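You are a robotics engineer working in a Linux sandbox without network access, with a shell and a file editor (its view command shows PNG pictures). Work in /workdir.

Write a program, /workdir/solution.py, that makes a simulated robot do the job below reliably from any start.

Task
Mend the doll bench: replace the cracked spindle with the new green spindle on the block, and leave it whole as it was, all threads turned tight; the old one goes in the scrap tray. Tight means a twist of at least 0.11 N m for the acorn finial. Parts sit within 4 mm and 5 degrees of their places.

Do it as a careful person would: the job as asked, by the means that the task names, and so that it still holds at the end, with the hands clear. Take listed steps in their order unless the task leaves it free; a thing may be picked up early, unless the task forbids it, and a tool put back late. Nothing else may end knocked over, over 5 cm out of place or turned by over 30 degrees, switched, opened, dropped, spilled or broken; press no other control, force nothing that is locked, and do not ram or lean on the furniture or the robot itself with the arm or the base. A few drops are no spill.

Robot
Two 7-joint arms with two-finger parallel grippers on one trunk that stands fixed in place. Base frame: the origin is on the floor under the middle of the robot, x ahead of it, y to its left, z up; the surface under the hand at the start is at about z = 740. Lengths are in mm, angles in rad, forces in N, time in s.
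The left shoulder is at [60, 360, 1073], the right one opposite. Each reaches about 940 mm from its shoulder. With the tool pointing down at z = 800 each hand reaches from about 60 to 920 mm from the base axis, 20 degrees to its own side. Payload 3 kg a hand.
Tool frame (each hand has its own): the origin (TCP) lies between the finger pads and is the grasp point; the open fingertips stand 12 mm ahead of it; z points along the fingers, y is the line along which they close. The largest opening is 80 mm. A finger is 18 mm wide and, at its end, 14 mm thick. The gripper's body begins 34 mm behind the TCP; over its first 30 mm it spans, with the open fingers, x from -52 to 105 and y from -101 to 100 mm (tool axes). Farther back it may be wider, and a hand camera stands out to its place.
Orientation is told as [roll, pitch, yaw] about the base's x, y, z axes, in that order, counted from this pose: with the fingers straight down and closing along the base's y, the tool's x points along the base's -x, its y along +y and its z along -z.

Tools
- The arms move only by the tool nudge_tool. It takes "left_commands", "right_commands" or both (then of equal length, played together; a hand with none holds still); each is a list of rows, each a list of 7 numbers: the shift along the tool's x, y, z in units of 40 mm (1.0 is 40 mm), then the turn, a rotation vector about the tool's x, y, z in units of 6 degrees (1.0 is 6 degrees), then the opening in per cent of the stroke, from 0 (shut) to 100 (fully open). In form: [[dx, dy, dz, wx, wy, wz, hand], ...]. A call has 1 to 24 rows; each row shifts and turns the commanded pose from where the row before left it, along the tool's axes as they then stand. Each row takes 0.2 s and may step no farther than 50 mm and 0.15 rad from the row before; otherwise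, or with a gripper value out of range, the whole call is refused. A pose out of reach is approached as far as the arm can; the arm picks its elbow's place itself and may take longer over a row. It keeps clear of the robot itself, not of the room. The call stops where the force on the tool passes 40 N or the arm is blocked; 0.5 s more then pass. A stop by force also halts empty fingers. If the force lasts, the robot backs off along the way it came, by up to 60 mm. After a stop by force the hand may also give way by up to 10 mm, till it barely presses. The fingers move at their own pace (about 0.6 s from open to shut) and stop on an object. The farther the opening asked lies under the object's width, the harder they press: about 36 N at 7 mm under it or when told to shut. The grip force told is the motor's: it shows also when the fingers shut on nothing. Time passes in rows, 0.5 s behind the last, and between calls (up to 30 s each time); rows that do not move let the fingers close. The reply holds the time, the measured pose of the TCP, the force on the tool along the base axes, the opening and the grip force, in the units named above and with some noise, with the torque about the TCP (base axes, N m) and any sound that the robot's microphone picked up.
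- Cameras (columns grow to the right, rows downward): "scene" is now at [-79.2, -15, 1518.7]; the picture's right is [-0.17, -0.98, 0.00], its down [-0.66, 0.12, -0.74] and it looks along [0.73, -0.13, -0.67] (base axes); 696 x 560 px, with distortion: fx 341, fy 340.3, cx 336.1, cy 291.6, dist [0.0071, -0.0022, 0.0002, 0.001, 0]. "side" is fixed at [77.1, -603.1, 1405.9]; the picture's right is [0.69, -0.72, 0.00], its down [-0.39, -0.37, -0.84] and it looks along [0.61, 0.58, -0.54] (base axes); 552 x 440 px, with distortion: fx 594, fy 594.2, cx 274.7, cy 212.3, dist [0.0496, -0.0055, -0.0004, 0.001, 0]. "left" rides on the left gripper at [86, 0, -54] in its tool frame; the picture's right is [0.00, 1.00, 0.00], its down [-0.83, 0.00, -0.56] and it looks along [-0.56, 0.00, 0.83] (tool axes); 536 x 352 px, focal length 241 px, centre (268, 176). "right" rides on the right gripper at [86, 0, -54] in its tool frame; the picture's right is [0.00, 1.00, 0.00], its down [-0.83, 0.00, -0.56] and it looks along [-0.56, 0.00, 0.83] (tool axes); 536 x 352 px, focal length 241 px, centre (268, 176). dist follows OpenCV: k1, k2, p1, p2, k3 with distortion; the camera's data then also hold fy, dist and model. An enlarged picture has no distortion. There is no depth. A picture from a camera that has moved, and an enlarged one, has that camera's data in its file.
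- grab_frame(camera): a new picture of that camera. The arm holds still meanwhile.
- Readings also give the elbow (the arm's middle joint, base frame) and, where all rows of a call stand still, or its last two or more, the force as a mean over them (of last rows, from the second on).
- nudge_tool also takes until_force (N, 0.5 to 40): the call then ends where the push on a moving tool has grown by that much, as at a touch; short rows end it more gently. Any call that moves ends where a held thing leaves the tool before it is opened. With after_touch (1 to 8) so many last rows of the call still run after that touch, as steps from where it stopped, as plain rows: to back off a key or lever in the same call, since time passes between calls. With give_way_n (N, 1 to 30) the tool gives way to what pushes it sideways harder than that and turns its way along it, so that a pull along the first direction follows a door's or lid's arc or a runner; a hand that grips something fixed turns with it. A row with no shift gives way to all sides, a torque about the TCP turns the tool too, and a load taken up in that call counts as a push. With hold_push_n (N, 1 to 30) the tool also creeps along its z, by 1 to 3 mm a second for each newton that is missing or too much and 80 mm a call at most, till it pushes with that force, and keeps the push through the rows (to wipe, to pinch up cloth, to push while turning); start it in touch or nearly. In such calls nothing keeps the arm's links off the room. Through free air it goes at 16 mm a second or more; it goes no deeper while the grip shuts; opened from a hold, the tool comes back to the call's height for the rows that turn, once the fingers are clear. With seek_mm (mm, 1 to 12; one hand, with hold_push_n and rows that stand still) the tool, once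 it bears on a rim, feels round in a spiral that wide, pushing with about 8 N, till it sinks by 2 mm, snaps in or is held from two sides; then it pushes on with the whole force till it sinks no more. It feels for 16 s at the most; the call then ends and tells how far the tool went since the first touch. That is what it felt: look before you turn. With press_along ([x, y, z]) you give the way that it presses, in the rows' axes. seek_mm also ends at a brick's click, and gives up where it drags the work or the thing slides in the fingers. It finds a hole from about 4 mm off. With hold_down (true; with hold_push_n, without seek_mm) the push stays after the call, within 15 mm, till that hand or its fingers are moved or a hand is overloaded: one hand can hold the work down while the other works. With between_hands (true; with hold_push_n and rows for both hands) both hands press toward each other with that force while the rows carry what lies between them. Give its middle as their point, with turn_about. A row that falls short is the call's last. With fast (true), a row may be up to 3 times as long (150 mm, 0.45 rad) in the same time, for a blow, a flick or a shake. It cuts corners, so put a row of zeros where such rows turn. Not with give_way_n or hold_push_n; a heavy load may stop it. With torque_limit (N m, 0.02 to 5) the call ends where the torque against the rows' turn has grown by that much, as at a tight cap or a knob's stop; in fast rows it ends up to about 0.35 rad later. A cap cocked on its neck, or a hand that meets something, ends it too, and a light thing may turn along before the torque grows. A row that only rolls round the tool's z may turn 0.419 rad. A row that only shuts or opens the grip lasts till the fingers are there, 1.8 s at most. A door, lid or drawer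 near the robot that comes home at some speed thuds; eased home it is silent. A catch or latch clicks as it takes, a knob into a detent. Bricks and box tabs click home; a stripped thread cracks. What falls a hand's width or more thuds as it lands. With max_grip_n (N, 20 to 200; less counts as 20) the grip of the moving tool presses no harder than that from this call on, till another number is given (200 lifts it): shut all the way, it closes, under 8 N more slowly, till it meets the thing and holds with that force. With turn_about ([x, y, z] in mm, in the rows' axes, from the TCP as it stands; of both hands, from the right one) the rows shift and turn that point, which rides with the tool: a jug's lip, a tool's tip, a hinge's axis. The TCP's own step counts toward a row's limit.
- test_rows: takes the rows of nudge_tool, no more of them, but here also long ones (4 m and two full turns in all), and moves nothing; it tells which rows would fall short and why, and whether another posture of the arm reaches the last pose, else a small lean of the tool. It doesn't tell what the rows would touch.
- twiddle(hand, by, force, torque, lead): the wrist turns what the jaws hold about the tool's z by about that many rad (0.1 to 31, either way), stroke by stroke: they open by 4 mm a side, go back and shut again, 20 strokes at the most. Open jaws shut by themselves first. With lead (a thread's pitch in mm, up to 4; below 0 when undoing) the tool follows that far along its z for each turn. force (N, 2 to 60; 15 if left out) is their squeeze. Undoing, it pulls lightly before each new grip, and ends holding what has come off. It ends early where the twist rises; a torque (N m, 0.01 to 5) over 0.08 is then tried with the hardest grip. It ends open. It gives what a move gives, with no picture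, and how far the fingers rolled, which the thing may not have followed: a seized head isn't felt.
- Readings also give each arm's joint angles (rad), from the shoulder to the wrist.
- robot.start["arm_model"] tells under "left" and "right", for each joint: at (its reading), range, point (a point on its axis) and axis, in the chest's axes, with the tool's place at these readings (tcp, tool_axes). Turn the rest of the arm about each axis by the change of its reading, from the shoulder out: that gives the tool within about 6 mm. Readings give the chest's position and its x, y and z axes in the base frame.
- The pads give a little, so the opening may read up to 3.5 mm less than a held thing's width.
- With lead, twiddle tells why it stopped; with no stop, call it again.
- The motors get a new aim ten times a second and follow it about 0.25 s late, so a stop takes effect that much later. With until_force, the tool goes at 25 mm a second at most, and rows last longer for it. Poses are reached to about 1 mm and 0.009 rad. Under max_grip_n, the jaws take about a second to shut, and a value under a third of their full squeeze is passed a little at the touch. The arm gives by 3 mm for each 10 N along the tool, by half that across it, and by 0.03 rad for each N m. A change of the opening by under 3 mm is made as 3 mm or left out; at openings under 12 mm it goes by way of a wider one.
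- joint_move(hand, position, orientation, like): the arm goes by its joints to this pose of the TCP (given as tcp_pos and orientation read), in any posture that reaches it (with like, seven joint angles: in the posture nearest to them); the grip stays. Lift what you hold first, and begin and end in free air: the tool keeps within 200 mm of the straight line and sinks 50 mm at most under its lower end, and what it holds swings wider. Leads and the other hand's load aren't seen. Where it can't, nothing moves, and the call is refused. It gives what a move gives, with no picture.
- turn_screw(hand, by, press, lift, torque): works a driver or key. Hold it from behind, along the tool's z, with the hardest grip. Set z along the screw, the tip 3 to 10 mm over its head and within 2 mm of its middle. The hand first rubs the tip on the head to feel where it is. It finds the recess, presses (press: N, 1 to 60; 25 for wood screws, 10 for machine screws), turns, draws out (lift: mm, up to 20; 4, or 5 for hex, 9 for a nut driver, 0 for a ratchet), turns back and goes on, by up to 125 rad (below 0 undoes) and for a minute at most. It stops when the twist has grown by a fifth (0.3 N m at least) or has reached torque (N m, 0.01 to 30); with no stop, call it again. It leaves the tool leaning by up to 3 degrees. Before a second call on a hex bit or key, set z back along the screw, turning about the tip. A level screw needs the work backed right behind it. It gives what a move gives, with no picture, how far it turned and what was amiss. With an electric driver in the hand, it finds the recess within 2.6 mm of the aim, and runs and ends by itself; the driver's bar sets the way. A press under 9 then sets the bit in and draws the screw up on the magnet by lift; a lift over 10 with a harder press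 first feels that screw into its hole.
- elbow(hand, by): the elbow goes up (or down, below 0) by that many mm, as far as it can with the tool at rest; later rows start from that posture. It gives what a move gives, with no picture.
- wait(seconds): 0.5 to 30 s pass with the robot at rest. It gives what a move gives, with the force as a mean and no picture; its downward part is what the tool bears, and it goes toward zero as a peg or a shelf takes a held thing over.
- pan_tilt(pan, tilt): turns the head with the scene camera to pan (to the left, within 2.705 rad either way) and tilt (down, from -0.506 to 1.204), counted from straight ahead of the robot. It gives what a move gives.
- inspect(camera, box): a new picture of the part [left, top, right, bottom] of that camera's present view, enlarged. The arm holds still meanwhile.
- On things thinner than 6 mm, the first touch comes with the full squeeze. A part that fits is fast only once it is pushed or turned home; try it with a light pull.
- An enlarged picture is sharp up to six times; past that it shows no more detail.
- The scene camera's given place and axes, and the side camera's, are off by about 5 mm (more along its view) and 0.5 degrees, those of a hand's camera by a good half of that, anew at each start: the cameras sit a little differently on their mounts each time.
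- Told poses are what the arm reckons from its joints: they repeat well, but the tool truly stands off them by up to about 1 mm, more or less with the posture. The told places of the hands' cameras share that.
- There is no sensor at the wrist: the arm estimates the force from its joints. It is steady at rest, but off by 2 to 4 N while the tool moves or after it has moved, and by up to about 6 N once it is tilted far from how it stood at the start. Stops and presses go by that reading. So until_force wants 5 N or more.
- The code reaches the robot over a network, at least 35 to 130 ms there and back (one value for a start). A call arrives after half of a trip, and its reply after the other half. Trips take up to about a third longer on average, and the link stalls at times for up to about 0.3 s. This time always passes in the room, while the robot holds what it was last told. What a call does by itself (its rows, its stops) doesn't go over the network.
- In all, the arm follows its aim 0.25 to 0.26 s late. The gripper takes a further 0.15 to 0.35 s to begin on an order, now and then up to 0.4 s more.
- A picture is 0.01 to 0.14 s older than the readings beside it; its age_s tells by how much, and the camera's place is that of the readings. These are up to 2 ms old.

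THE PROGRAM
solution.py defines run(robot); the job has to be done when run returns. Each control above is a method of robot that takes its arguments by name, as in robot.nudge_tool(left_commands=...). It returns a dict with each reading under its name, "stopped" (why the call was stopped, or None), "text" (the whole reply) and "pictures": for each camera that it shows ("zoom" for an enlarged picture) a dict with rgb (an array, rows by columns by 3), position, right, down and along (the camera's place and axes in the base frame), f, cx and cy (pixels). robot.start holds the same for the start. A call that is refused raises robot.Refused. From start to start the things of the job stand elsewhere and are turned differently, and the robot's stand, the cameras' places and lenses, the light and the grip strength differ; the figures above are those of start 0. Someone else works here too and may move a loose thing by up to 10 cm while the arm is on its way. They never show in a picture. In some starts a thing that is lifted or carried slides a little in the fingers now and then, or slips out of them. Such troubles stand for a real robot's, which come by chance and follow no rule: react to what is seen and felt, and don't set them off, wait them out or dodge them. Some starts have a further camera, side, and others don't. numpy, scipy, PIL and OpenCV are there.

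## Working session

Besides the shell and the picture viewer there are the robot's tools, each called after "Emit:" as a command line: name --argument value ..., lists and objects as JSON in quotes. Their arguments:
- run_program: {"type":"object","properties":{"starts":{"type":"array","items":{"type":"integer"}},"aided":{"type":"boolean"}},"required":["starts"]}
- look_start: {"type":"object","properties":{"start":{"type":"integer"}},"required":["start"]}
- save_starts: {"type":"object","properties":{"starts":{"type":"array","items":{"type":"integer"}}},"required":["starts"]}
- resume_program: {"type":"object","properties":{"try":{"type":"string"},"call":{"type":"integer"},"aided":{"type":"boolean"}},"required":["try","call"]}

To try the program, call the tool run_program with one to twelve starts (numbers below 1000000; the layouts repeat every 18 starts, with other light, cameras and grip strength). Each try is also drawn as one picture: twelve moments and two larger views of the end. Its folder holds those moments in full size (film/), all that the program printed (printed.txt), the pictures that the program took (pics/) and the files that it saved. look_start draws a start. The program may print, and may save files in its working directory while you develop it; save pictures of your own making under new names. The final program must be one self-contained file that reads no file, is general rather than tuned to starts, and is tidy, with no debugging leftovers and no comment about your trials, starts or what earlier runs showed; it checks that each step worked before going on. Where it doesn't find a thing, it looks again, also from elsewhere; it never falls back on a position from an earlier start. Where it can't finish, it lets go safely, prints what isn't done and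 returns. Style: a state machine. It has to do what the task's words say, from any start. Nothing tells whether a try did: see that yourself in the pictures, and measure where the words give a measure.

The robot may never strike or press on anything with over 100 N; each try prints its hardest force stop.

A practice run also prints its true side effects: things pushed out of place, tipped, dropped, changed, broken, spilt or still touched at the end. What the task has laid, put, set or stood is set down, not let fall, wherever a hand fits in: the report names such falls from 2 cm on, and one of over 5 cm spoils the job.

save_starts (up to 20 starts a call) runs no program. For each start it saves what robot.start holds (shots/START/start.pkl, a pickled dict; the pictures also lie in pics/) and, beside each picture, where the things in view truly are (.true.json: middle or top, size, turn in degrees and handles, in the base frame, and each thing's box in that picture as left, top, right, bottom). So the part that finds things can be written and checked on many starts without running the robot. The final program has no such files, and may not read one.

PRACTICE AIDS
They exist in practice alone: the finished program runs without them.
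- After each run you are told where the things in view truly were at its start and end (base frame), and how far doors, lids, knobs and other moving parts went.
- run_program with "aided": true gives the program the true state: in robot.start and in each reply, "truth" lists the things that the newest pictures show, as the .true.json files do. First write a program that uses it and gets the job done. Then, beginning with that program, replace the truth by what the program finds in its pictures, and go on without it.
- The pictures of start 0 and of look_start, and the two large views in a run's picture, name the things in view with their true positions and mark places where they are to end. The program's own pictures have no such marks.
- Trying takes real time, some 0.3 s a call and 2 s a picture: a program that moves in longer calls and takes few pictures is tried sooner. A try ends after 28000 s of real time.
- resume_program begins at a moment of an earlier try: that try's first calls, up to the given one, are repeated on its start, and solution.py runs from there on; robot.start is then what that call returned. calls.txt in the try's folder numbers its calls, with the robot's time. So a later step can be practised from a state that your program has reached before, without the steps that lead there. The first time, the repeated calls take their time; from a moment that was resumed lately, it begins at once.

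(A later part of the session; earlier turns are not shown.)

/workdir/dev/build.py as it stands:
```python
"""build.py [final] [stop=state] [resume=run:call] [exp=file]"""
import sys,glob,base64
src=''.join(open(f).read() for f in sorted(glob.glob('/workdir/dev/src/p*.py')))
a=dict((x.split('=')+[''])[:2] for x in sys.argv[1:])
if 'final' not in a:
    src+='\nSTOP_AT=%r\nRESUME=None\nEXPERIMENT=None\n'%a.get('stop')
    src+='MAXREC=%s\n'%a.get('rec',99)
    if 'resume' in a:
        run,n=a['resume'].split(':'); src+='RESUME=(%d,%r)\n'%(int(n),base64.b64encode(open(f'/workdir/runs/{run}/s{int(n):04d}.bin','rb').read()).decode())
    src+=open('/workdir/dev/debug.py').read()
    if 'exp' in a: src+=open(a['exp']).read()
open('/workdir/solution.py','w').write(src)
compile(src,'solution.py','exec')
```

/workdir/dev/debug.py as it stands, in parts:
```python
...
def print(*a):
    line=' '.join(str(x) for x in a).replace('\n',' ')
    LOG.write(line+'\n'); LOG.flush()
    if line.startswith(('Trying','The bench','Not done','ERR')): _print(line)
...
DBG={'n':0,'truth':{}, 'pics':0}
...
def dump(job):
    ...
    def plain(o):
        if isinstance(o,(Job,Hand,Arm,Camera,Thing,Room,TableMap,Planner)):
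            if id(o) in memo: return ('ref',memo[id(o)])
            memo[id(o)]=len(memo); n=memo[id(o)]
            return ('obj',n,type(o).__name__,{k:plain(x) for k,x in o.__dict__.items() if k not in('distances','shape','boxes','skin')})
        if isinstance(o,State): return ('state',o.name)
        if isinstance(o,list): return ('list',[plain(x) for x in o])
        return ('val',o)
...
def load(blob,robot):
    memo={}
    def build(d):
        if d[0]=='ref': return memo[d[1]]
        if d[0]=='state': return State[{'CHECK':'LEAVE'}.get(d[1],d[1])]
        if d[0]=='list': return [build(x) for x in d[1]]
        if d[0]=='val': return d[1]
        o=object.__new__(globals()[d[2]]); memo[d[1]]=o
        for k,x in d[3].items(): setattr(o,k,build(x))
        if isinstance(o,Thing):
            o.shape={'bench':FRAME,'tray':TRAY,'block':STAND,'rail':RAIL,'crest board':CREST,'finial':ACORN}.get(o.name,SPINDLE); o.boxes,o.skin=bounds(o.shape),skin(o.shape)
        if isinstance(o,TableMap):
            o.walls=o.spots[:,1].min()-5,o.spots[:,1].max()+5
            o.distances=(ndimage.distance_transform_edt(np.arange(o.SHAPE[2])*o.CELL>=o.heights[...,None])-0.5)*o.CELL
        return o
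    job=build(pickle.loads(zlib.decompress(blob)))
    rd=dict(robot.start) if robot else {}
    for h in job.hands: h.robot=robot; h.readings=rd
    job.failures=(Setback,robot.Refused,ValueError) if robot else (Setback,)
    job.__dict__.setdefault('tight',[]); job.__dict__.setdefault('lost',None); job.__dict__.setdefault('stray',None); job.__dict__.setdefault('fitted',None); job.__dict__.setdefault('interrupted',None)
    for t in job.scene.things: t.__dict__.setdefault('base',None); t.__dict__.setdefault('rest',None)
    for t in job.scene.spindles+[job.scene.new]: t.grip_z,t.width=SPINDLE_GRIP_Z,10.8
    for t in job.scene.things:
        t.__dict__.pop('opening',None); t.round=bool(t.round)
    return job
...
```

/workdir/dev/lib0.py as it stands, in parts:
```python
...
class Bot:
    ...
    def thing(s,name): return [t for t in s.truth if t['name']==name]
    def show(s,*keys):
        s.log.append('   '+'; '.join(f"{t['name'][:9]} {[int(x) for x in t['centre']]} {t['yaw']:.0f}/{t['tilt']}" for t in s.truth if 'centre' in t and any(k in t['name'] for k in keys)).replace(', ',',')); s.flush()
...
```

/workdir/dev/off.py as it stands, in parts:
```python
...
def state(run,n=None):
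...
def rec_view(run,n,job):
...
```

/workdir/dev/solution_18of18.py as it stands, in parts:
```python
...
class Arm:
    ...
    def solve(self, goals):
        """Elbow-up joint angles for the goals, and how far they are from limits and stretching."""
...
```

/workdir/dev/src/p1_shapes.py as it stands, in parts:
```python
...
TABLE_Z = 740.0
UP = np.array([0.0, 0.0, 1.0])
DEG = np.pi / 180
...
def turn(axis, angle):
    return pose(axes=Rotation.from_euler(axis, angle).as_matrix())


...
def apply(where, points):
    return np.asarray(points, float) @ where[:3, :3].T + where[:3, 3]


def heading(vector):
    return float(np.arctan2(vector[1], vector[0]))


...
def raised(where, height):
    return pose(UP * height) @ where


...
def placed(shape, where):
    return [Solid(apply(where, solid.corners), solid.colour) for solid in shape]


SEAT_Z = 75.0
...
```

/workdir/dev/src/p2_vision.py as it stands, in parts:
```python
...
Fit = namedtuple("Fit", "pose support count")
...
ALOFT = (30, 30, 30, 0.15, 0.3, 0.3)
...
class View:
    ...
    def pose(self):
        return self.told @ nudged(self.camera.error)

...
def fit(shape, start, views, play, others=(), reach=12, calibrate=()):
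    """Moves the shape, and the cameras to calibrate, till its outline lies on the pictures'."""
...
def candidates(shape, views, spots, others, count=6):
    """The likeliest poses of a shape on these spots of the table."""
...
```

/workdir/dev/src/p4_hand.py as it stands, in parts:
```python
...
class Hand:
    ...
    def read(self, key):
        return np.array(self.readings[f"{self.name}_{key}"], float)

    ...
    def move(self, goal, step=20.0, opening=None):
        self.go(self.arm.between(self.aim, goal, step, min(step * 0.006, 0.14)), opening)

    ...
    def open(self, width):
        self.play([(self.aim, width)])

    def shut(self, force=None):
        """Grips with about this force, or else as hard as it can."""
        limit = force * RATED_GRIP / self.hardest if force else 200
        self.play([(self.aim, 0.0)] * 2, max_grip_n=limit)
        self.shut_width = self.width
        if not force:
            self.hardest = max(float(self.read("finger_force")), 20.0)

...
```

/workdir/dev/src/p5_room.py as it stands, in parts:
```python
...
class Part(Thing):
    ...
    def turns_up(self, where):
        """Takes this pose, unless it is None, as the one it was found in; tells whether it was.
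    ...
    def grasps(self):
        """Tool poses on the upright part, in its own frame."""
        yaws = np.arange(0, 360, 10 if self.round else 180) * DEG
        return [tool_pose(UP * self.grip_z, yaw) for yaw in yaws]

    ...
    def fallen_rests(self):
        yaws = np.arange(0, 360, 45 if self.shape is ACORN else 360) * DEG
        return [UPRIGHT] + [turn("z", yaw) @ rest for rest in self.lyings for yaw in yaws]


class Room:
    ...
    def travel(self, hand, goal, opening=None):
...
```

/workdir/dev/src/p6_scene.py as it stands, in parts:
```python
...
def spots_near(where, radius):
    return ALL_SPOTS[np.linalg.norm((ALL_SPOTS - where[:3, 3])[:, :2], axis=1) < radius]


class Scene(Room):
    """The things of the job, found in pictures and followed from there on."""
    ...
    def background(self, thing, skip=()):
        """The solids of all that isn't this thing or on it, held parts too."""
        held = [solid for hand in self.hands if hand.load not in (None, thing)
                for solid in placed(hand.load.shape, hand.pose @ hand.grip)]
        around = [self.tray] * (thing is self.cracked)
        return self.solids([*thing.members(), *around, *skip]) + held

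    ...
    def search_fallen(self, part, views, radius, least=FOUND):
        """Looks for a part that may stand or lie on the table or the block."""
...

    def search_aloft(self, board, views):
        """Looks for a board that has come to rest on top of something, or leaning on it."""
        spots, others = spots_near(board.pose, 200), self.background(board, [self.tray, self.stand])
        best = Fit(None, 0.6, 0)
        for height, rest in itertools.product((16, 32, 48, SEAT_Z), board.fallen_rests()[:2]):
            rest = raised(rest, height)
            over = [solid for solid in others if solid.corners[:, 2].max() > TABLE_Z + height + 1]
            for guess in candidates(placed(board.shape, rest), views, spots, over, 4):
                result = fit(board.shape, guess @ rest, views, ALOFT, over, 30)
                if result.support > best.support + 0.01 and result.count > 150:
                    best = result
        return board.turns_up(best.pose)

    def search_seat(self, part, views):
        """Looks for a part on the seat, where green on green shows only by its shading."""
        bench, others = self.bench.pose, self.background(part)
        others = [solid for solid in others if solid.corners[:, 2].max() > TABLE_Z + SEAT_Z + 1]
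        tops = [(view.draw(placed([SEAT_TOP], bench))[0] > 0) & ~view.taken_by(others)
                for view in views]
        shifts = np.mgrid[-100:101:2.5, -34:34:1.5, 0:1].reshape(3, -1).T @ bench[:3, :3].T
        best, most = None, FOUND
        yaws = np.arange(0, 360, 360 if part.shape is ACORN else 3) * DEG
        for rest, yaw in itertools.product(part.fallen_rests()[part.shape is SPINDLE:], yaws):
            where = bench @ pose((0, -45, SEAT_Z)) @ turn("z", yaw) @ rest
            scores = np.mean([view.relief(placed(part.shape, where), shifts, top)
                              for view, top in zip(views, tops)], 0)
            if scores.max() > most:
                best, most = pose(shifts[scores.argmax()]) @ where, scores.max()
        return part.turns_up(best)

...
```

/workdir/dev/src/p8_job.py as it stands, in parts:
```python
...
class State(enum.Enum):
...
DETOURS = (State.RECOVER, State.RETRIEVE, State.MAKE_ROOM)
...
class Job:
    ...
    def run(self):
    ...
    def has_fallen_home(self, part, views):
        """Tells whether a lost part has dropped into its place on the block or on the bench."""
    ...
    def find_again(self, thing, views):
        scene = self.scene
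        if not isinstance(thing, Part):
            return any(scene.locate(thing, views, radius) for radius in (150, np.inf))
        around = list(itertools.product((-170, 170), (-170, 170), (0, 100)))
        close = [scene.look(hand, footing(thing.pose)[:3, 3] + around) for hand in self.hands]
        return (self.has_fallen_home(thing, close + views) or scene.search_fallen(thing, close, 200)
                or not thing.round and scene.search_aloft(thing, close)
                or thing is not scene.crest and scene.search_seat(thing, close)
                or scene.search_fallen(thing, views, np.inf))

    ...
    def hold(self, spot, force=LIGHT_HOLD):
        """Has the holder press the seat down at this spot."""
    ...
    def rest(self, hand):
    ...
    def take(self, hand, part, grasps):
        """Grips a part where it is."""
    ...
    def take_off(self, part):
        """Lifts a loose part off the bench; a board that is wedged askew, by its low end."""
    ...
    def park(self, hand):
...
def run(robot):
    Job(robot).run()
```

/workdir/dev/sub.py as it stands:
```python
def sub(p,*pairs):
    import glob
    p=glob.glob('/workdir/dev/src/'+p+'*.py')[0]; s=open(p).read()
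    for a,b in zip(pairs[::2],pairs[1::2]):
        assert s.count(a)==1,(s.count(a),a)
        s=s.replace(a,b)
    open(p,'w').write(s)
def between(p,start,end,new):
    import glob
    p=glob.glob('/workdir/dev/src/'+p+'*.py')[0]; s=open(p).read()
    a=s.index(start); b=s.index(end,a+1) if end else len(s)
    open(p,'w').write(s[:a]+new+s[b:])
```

```bash
cd /workdir; cat > dev/x11.py <<'EOF'

DROPS=[('crest','tray',(0,5,45),10),('rail','bench',(10,8,215),5),('crest','bench',(-30,15,215),25),('rail','bench',(40,30,215),50),('crest','bench',(12,2,215),-4),('rail','bench',(0,-50,205),5)]
def EXPERIMENT(job):
    DBG['job']=job; sc=job.scene; ref=Scene(job.hands,None); w,h=job.worker,job.holder
    for t,r in zip(sc.things,ref.things):
        for a in ('lyings','misjudged'):
            if hasattr(r,a): setattr(t,a,getattr(r,a))
    for e in job.hands: e.shut_width=0
    sc.map.front=sc.map.spots[:,0].min(); job.visits=Counter()
    if job.state in DETOURS: job.interrupted=State.DONE; job.run()
    for name,ref,at,yaw in DROPS:
        part=getattr(sc,name); job.rest(h)
        job.take(w,part,part.grasps()); w.move(raised(w.aim,30),8)
        gs=[getattr(sc,ref).pose@pose(at)@turn('z',yaw*DEG+b)@np.linalg.inv(w.grip) for b in (0,np.pi)]
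        g=gs[int(np.argmax(w.arm.solve(np.array(gs))[1]))]
        sc.travel(w,raised(g,20)); w.move(g,8); w.open(45); w.move(raised(w.aim,40)); w.shut(); w.shut_width=30
        DBG['recover']=0; job.visits=Counter(); job.state=State.RECOVER; job.interrupted=State.DONE; job.run()
        if part.base is sc.bench:
            print('Trying: home',part.rest[:3,3].round(1)); job.hold(job.plan.thread_spot); job.take_off(part); job.park(w)
        print('Trying: now',DBG['n'],part.name,part.pose[:3,3].round(1),round(heading(part.pose[:3,0])/DEG))
EOF
python3 dev/build.py resume=064_start2068:151 exp=dev/x11.py rec=3
```

```text
(no output)
```

Emit:
resume_program --try "064_start2068" --call 151 --aided true

```text
start 2068: the program ran to its end; ended at 365 s after 24 calls; force stops 0; side effects: none; picture: runs/077_start2068/film.png
truly, at the start (base frame, mm): doll bench seat middle [799.0, -245.0, 841.0], turned -106.0 degrees; green spindle middle [845.0, -205.0, 857.0], turned -106.0 degrees; green spindle middle [835.0, -237.0, 857.0], turned -106.0 degrees; green spindle middle [524.0, -326.0, 806.0], turned -94.0 degrees; green spindle middle [817.0, -303.0, 857.0], turned -106.0 degrees; spindle rail middle [831.0, -254.0, 907.0], turned -106.0 degrees; yellow crest board middle [831.0, -254.0, 933.0], turned -106.0 degrees; acorn finial middle [854.0, -169.0, 946.0], turned -106.0 degrees; acorn finial middle [807.0, -338.0, 946.0], turned -106.0 degrees; cracked spindle middle [826.0, -270.0, 857.0], turned -106.0 degrees; doll scrap top [591.0, 26.0, 744.0], turned 151.0 degrees; block middle [522.0, -354.0, 752.0], turned -94.0 degrees; scrap tray middle [591.0, 26.0, 756.0], turned 151.0 degrees
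truly, at the end (base frame, mm): doll bench seat middle [680.0, -147.0, 841.0], turned -179.0 degrees; green spindle middle [731.0, -179.0, 857.0], turned -179.0 degrees; green spindle middle [697.0, -179.0, 857.0], turned -179.0 degrees; green spindle middle [524.0, -326.0, 806.0], turned -94.0 degrees; green spindle middle [629.0, -180.0, 857.0], turned -179.0 degrees; spindle rail middle [801.0, -399.0, 746.0], turned -180.0 degrees; yellow crest board middle [594.0, 30.0, 792.0], turned -18.0 degrees; acorn finial middle [760.0, -319.0, 756.0], turned 140.0 degrees; acorn finial middle [619.0, -319.0, 756.0], turned 94.0 degrees; cracked spindle middle [663.0, -179.0, 857.0], turned -179.0 degrees; doll scrap top [591.0, 26.0, 744.0], turned 151.0 degrees; scrap tray middle [591.0, 26.0, 756.0], turned 151.0 degrees; block middle [522.0, -354.0, 752.0], turned -94.0 degrees; leaflet middle [1016.0, -99.0, 873.0], turned -90.0 degrees; blue jar middle [675.0, 460.0, 755.0], turned -90.0 degrees; red jar middle [575.0, 470.0, 755.0], turned -90.0 degrees
ERR T 0; job.visits=Counter(); job.state=State.RECOVER; job.interrupted=State.DONE; job.run() | File "solution.py", line 1695, in run | self.state = getattr(self, self.state.name.lower())() | File "solution.py", line 2587, in g | open(f"s{DBG['n']:04d}.bin",'wb').write(dump(self)) | File "solution.py", line 2557, in dump | return zlib.compress(pickle.dumps(data)) | _pickle.PicklingError: Can't pickle <enum 'State'>: import of module '<run_path>' failed
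```

```bash
cd /workdir; sed -i "s/if k not in('distances','shape','boxes','skin')/if k not in('distances','shape','boxes','skin','visits')/; s/    job.__dict__.setdefault('tight',\[\]);/    job.visits=Counter(); job.__dict__.setdefault('tight',[]);/" dev/debug.py; python3 dev/build.py resume=064_start2068:151 exp=dev/x11.py rec=3
```

```text
(no output)
```

Emit:
resume_program --try "064_start2068" --call 151 --aided true

```text
start 2068: the program ran to its end; ended at 708 s after 273 calls; force stops 0; side effects: none; picture: runs/078_start2068/film.png
truly, at the start (base frame, mm): doll bench seat middle [799.0, -245.0, 841.0], turned -106.0 degrees; green spindle middle [845.0, -205.0, 857.0], turned -106.0 degrees; green spindle middle [835.0, -237.0, 857.0], turned -106.0 degrees; green spindle middle [524.0, -326.0, 806.0], turned -94.0 degrees; green spindle middle [817.0, -303.0, 857.0], turned -106.0 degrees; spindle rail middle [831.0, -254.0, 907.0], turned -106.0 degrees; yellow crest board middle [831.0, -254.0, 933.0], turned -106.0 degrees; acorn finial middle [854.0, -169.0, 946.0], turned -106.0 degrees; acorn finial middle [807.0, -338.0, 946.0], turned -106.0 degrees; cracked spindle middle [826.0, -270.0, 857.0], turned -106.0 degrees; doll scrap top [591.0, 26.0, 744.0], turned 151.0 degrees; block middle [522.0, -354.0, 752.0], turned -94.0 degrees; scrap tray middle [591.0, 26.0, 756.0], turned 151.0 degrees
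truly, at the end (base frame, mm): doll bench seat middle [680.0, -146.0, 841.0], turned -179.0 degrees; green spindle middle [734.0, -178.0, 858.0], turned -180.0 degrees; green spindle middle [697.0, -177.0, 857.0], turned -179.0 degrees; green spindle middle [510.0, -321.0, 806.0], turned -104.0 degrees; green spindle middle [630.0, -180.0, 857.0], turned -179.0 degrees; spindle rail middle [689.0, -241.0, 800.0], turned -115.0 degrees; yellow crest board middle [644.0, 137.0, 760.0], turned 150.0 degrees; acorn finial middle [807.0, -395.0, 752.0], turned -83.0 degrees; acorn finial middle [663.0, -383.0, 756.0], turned 102.0 degrees; cracked spindle middle [664.0, -179.0, 857.0], turned -179.0 degrees; doll scrap top [591.0, 26.0, 744.0], turned 151.0 degrees; block middle [504.0, -348.0, 752.0], turned -104.0 degrees; scrap tray middle [591.0, 26.0, 756.0], turned 151.0 degrees; leaflet middle [1016.0, -99.0, 873.0], turned -90.0 degrees
The bench is mended.
Trying: now 216 crest board [ 640.4 -399.1  740. ] 60
The bench is mended.
Trying: now 249 rail [ 779.8 -345.1  740. ] -157
The bench is mended.
Trying: now 317 crest board [642.8 136.9 740. ] -30
Trying to fetch a part that has gone astray: the rail doesn't stand as it was left.
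Trying to fetch a part that has gone astray: the rail doesn't stand as it was left.
Trying to fetch a part that has gone astray: the rail doesn't stand as it was left.
```

```bash
cd /workdir; awk '/^== recover after call 3[2-9]/{p=1} p' runs/078_start2068/log.txt | grep -E "^==|rail|Trying" | cut -c1-190 | head -24; cat dev/show.py | head -20
```

```text
== recover after call 331 t=593.6 cpu=20
    ODD rail held=False believed [ 638. -211.  746.] truth spindle rail [689,-241,800] -115/78
    fallen rail ok=True [73, 41, 41, 0, 0, 0] [ 714.15 -245.13  740.  ] up [ 0. -0.  1.] cpu 0.9
== retrieve after call 349 t=612.0 cpu=21
    track rail ok=True s0.61 n244 at [ 702.25 -225.65  740.  ] moved [ -7.62 -21.52   0.  ] 12.15 ERR [ 13.25  15.35 -54.  ] spindle rail [689,-241,800] -115/78
    track rail ok=False s0.49 n206 at [ 702.25 -225.65  740.  ] moved [0. 0. 0.] 0.00 ERR [ 13.25  15.35 -54.  ] spindle rail [689,-241,800] -115/78
    fallen rail ok=False [49, 46, 46] [ 702.25 -225.65  740.  ] up [ 0. -0.  1.] cpu 0.4
Trying to fetch a part that has gone astray: the rail doesn't stand as it was left.
== recover after call 359 t=628.0 cpu=24
    fallen rail ok=True [68, 41, 41, 0, 0, 0] [ 713.96 -245.29  740.  ] up [-0. -0.  1.] cpu 1.0
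== retrieve after call 380 t=649.6 cpu=26
    track rail ok=True s0.61 n243 at [ 702.17 -226.04  740.  ] moved [ -7.53 -21.28   0.  ] 11.99 ERR [ 13.17  14.96 -54.  ] spindle rail [689,-241,800] -115/78
    track rail ok=False s0.47 n203 at [ 702.17 -226.04  740.  ] moved [-0.  0.  0.] 0.00 ERR [ 13.17  14.96 -54.  ] spindle rail [689,-241,800] -115/78
    fallen rail ok=False [48, 45, 45] [ 702.17 -226.04  740.  ] up [ 0. -0.  1.] cpu 0.4
Trying to fetch a part that has gone astray: the rail doesn't stand as it was left.
== recover after call 392 t=667.8 cpu=28
    fallen rail ok=True [60, 40, 40, 0, 0, 0] [ 714.51 -245.32  740.  ] up [-0. -0.  1.] cpu 0.9
== retrieve after call 413 t=690.5 cpu=30
    track rail ok=True s0.58 n223 at [ 702.09 -226.06  740.  ] moved [ -7.1  -21.79   0.  ] 12.04 ERR [ 13.09  14.94 -54.  ] spindle rail [689,-241,800] -115/78
    track rail ok=False s0.48 n201 at [ 702.09 -226.06  740.  ] moved [-0.  0.  0.] -0.00 ERR [ 13.09  14.94 -54.  ] spindle rail [689,-241,800] -115/78
    fallen rail ok=False [48, 45, 45] [ 702.09 -226.06  740.  ] up [ 0. -0.  1.] cpu 0.5
Trying to fetch a part that has gone astray: the rail doesn't stand as it was left.
== recover after call 424 t=707.9 cpu=32
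"""show.py run n n n : overlays of the things as believed"""
exec(open('/workdir/dev/off.py').read())
run=sys.argv[1]; job=state(run); ims=[]
for n in sys.argv[2:]:
    v,rgb,r=rec_view(run,int(n),job); sol=job.scene.solids()
    for h in job.hands:
        if h.load: sol+=placed(h.load.shape,h.pose@h.grip)
    im=overlay(v,rgb,sol,s=min(700/rgb.shape[1],460/rgb.shape[0])); cv2.putText(im,n,(5,20),0,0.7,(255,255,255),2); ims.append(im)
cv2.imwrite('/workdir/pics/show.png',grid(ims,2))
```

```bash
cd /workdir; ls runs/078_start2068/v03[3-5]*.pkl | sed 's/.*v0//; s/.pkl//' | tr '\n' ' '; python3 dev/show.py 078_start2068 341 342 349 354; python3 -c "
import cv2; im=cv2.imread('pics/show.png'); cv2.imwrite('pics/show.png',cv2.resize(im,None,fx=.75,fy=.75,interpolation=cv2.INTER_AREA))"
```

```text
337 338 339 340 341 349 356 359 Traceback (most recent call last):
  File "/workdir/dev/show.py", line 5, in <module>
    v,rgb,r=rec_view(run,int(n),job); sol=job.scene.solids()
            ~~~~~~~~^^^^^^^^^^^^^^^^
  File "<string>", line 31, in rec_view
FileNotFoundError: [Errno 2] No such file or directory: '/workdir/runs/078_start2068/v0342.pkl'
```

View /workdir/pics/show.png

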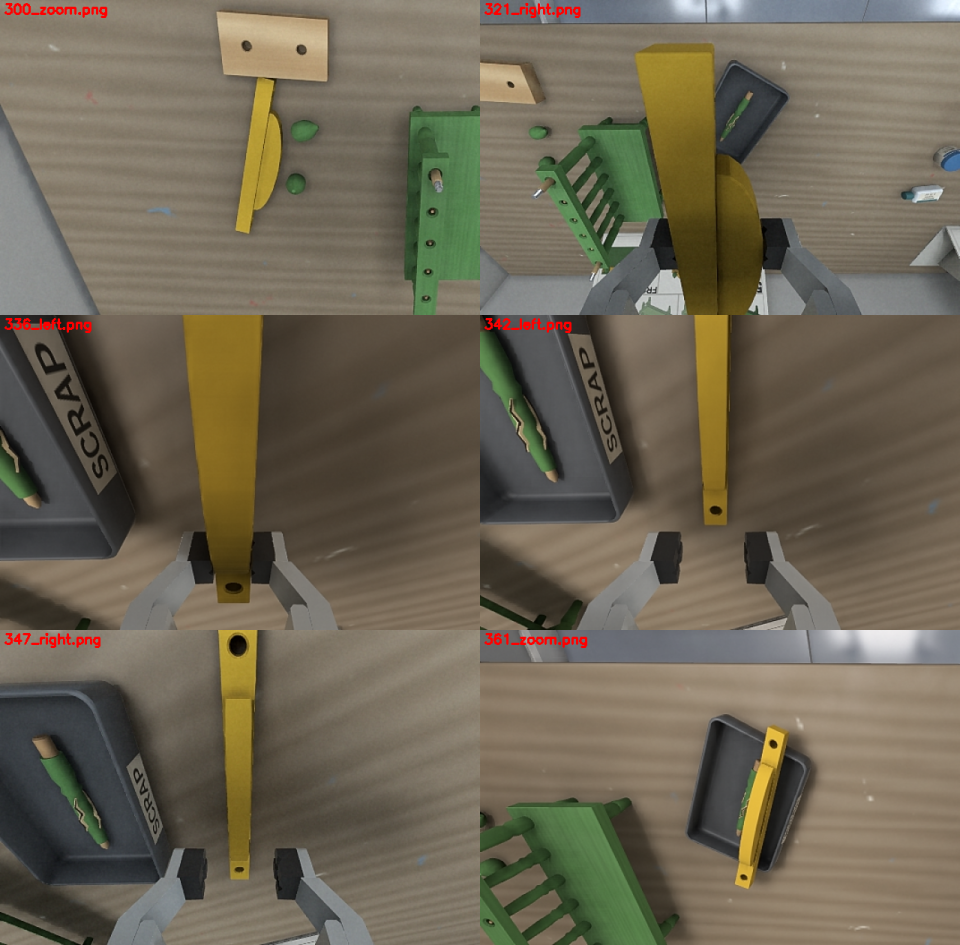

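```bash
cd /workdir; python3 dev/show.py 078_start2068 340 341 339 356 && python3 -c "
import cv2; im=cv2.imread('pics/show.png'); cv2.imwrite('pics/show.png',cv2.resize(im,None,fx=.75,fy=.75,interpolation=cv2.INTER_AREA))"
```

```text
(no output)
```

View /workdir/pics/show.png

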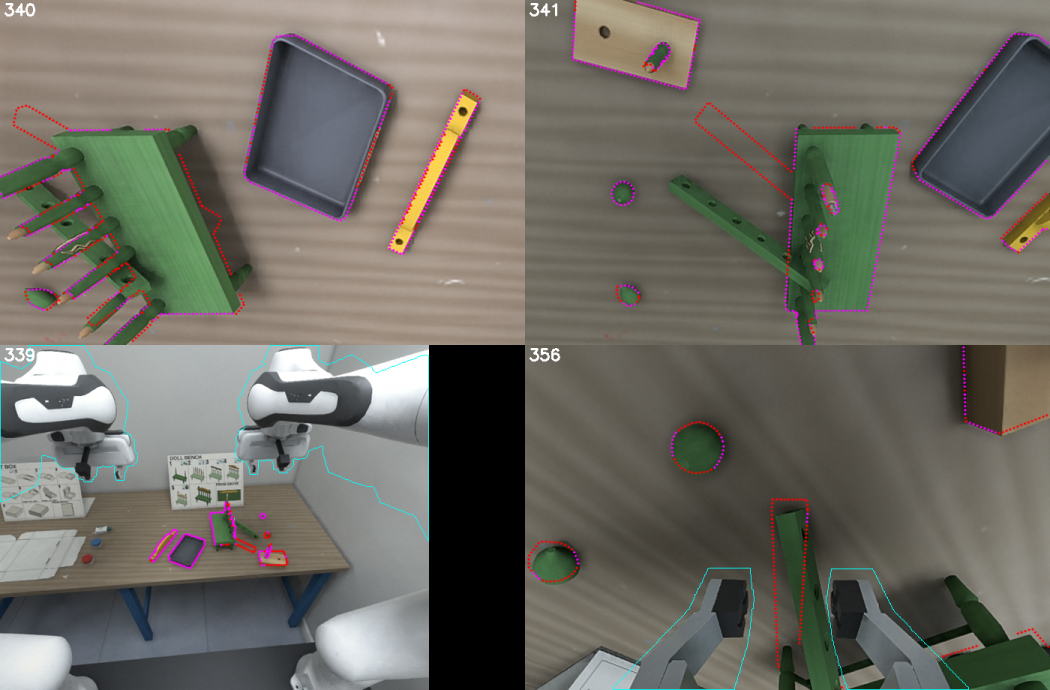

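```bash
cd /workdir; export OMP_NUM_THREADS=1; cat > /tmp/ed.py <<'EOF'
exec(open('/workdir/dev/sub.py').read())
between('p6','    def search_aloft(','    def search_seat(','''    def search_aloft(self, board, views):
        """Looks for a board on top of something or leaning on it, if it shows more clearly so."""
        spots, others = spots_near(board.pose, 200), self.background(board, [self.tray, self.stand])
        support = fit(board.shape, board.pose, views, np.zeros(6), others, 3).support
        best = Fit(None, max(support + 0.12, 0.6), 0)
        perches = [pose(UP * height) for height in (16, 32, 48, SEAT_Z)]
        perches += [pose(UP * 100 * pitch) @ turn("y", pitch) for pitch in (0.2, 0.5)]
        for perch, rest in itertools.product(perches, board.fallen_rests()[:2]):
            floor = TABLE_Z + perch[2, 3]
            over = [solid for solid in others if solid.corners[:, 2].max() > floor + 1]
            for guess in candidates(placed(board.shape, perch @ rest), views, spots, over, 4):
                result = fit(board.shape, guess @ perch @ rest, views, ALOFT, over, 30)
                heights = apply(result.pose, board.skin)[:, 2] - TABLE_Z
                aloft = heights.min() > -5 and heights.mean() > 16
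                if aloft and result.support > best.support + 0.01 and result.count > 150:
                    best = result
        return board.turns_up(best.pose)

''')
sub('p8','''        return (self.has_fallen_home(thing, close + views) or scene.search_fallen(thing, close, 200)
                or not thing.round and scene.search_aloft(thing, close)
                or thing is not scene.crest and scene.search_seat(thing, close)
''','''        if self.has_fallen_home(thing, close + views):
            return True
        found = scene.search_fallen(thing, close, 200)
        found |= not thing.round and scene.search_aloft(thing, close + views)
        return (found or thing is not scene.crest and scene.search_seat(thing, close)
''')
EOF
python3 /tmp/ed.py; cat > dev/t30.py <<'EOF'
"""replay the board searches of debug runs"""
exec(open('/workdir/dev/off.py').read())
import time
for run in sys.argv[1:]:
    L=open(f'/workdir/runs/{run}/log.txt').read().split('\n'); vs=[]
    for l in L:
        if l.startswith('=='): vs=[]; rec=l.startswith('== recover')
        m=re.match(r'  (\d+) view',l)
        if m: vs.append(int(m[1]))
        m=re.match(r'    fallen (rail|crest)',l)
        if m and rec and len(vs) in (5,6):
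            job=state(run); sc=job.scene; ref=Scene(job.hands,None)
            for t,r in zip(sc.things,ref.things):
                if hasattr(r,'lyings'): t.lyings=r.lyings
            R=[rec_view(run,n,job) for n in vs[:5]]; V=[r[0] for r in R]; b=getattr(sc,m[1]); close,views=V[3:],V[:3]
            T=[t for r in R for t in (r[2]['truth'] or []) if m[1] in t['name']]
            mid=(0,0,6 if m[1]=='rail' else 20)
            def d(): return f"{apply(b.pose,mid).round()} y{heading(b.pose[:3,0])/DEG:.0f} t{np.arccos(min(1,b.pose[2,2]))/DEG:.0f} s{fit(b.shape,b.pose,close+views,np.zeros(6),sc.background(b,[sc.tray,sc.stand]),3).support:.2f}"
            a=sc.search_fallen(b,close,200); da=d(); t0=time.process_time(); c=sc.search_aloft(b,close+views)
            print(run[:3],vs[0],m[1],a and da,'|',c and d(),'| truth',T and (T[-1]['centre'],T[-1]['yaw'],T[-1]['tilt']),f'{time.process_time()-t0:.0f}s',flush=True); vs=vs+[0]*9
EOF
python3 dev/t30.py $(grep -lE "fallen (rail|crest)" runs/0[5-7]*/log.txt | cut -d/ -f2)
```

```text
050 379 rail [ 701. -315.  746.] y2 t0 s0.99 | False | truth ([701.0, -314.0, 746.0], -178.0, 0) 7s
054 300 rail [ 821. -375.  746.] y117 t0 s0.99 | False | truth ([821.0, -375.0, 746.0], 117.0, 0) 7s
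054 331 rail [ 586. -293.  746.] y152 t0 s0.83 | False | truth ([587.0, -294.0, 746.0], -28.0, 0) 7s
054 373 rail [ 799. -500.  746.] y120 t0 s0.98 | False | truth ([800.0, -501.0, 746.0], 120.0, 0) 5s
054 503 crest [ 639. -368.  773.] y-1 t90 s0.73 | [ 638. -369.  770.] y-3 t73 s0.98 | truth ([640.0, -371.0, 768.0], 177.0, 74) 7s
054 612 crest [ 752. -425.  749.] y120 t90 s0.89 | False | truth ([752.0, -426.0, 749.0], -60.0, 90) 6s
054 683 crest [ 751. -425.  749.] y120 t90 s0.89 | False | truth ([752.0, -425.0, 749.0], -60.0, 90) 6s
054 822 crest [ 750. -425.  749.] y120 t90 s0.89 | False | truth ([751.0, -425.0, 749.0], -60.0, 90) 7s
065 147 crest [ 684. -421.  749.] y-3 t90 s0.93 | False | truth ([684.0, -420.0, 749.0], 177.0, 90) 7s
069 181 rail False | False | truth [] 2s
069 235 rail False | False | truth [] 1s
069 290 rail False | False | truth [] 2s
069 344 rail False | False | truth [] 1s
069 399 rail False | False | truth [] 1s
069 453 rail False | False | truth [] 2s
069 507 rail False | False | truth [] 2s
069 564 rail False | False | truth [] 2s
069 617 rail False | False | truth [] 1s
069 669 rail False | False | truth [] 2s
069 724 rail False | False | truth [] 2s
069 782 rail False | False | truth [] 2s
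069 836 rail False | False | truth [] 2s
069 891 rail False | False | truth [] 2s
069 947 rail False | False | truth [] 2s
069 1002 rail False | False | truth [] 1s
069 1053 rail False | False | truth [] 2s
069 1109 rail False | False | truth [] 2s
069 1163 rail False | False | truth [] 2s
069 1216 rail False | False | truth [] 2s
070 179 rail [ 511. -475.  746.] y-96 t0 s0.79 | [ 508. -475.  763.] y-94 t10 s1.00 | truth [] 6s
070 226 rail [478. 196. 751.] y90 t90 s0.99 | False | truth [] 6s
071 179 rail [ 605. -410.  746.] y168 t0 s0.88 | False | truth [] 6s
078 184 crest False | [593.  34. 789.] y-19 t0 s0.98 | truth ([593.0, 32.0, 792.0], -19.0, 0) 7s
078 337 rail [ 714. -245.  746.] y-129 t0 s0.68 | [ 686. -241.  804.] y-115 t79 s0.98 | truth ([689.0, -241.0, 800.0], -115.0, 78) 7s
078 367 rail [ 714. -245.  746.] y-129 t0 s0.66 | [ 685. -241.  804.] y-115 t79 s0.98 | truth ([689.0, -241.0, 800.0], -115.0, 78) 7s
078 401 rail [ 715. -245.  746.] y-129 t0 s0.66 | False | truth ([689.0, -241.0, 800.0], -115.0, 78) 7s
```

```bash
cd /workdir && wc -l dev/src/*.py && diff -rq dev/src dev/src_bak_0500; cat dev/build.py; ls dev | head -100
```

```text
   177 dev/src/p1_shapes.py
   344 dev/src/p2_vision.py
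   129 dev/src/p3_arms.py
   151 dev/src/p4_hand.py
   239 dev/src/p5_room.py
   277 dev/src/p6_scene.py
   297 dev/src/p7_plans.py
   818 dev/src/p8_job.py
  2432 total
Files dev/src/p2_vision.py and dev/src_bak_0500/p2_vision.py differ
Files dev/src/p5_room.py and dev/src_bak_0500/p5_room.py differ
Files dev/src/p6_scene.py and dev/src_bak_0500/p6_scene.py differ
Files dev/src/p8_job.py and dev/src_bak_0500/p8_job.py differ
"""build.py [final] [stop=state] [resume=run:call] [exp=file]"""
import sys,glob,base64
src=''.join(open(f).read() for f in sorted(glob.glob('/workdir/dev/src/p*.py')))
a=dict((x.split('=')+[''])[:2] for x in sys.argv[1:])
if 'final' not in a:
    src+='\nSTOP_AT=%r\nRESUME=None\nEXPERIMENT=None\n'%a.get('stop')
    src+='MAXREC=%s\n'%a.get('rec',99)
    if 'resume' in a:
        run,n=a['resume'].split(':'); src+='RESUME=(%d,%r)\n'%(int(n),base64.b64encode(open(f'/workdir/runs/{run}/s{int(n):04d}.bin','rb').read()).decode())
    src+=open('/workdir/dev/debug.py').read()
    if 'exp' in a: src+=open(a['exp']).read()
open('/workdir/solution.py','w').write(src)
compile(src,'solution.py','exec')
build.py
creep.py
debug.py
drop.py
e1.py
e10.py
e11.py
e2.py
e3.py
e4.py
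e5.py
e6.py
e7.py
e8.py
e9.py
ev.sh
f.sh
fake.py
fin.py
fv.py
lg.sh
lib0.py
mont.py
off.py
parktest.py
raw.py
rect.py
show.py
solution_18of18.py
src
src_bak_0050
src_bak_0120
src_bak_0400
src_bak_0500
src_bak_0550
src_bak_1020
src_bak_1330
src_bak_1535
src_bak_2010
src_bak_2100
src_bak_2330
src_v1
sub.py
sum.sh
t1.py
t10.py
t11.py
t12.py
t13.py
t14.py
t15.py
t16.py
t17.py
t18.py
t19.py
t2.py
t20.py
t21.py
t22.py
t23.py
t24.py
t25.py
t26.py
t27.py
t28.py
t29.py
t3.py
t30.py
t4.py
t5.py
t6.py
t7.py
t8.py
t9.py
vt.py
x1.py
x10.py
x11.py
x2.py
x3.py
x4.py
x5.py
x6.py
x7.py
x8.py
x9.py
```

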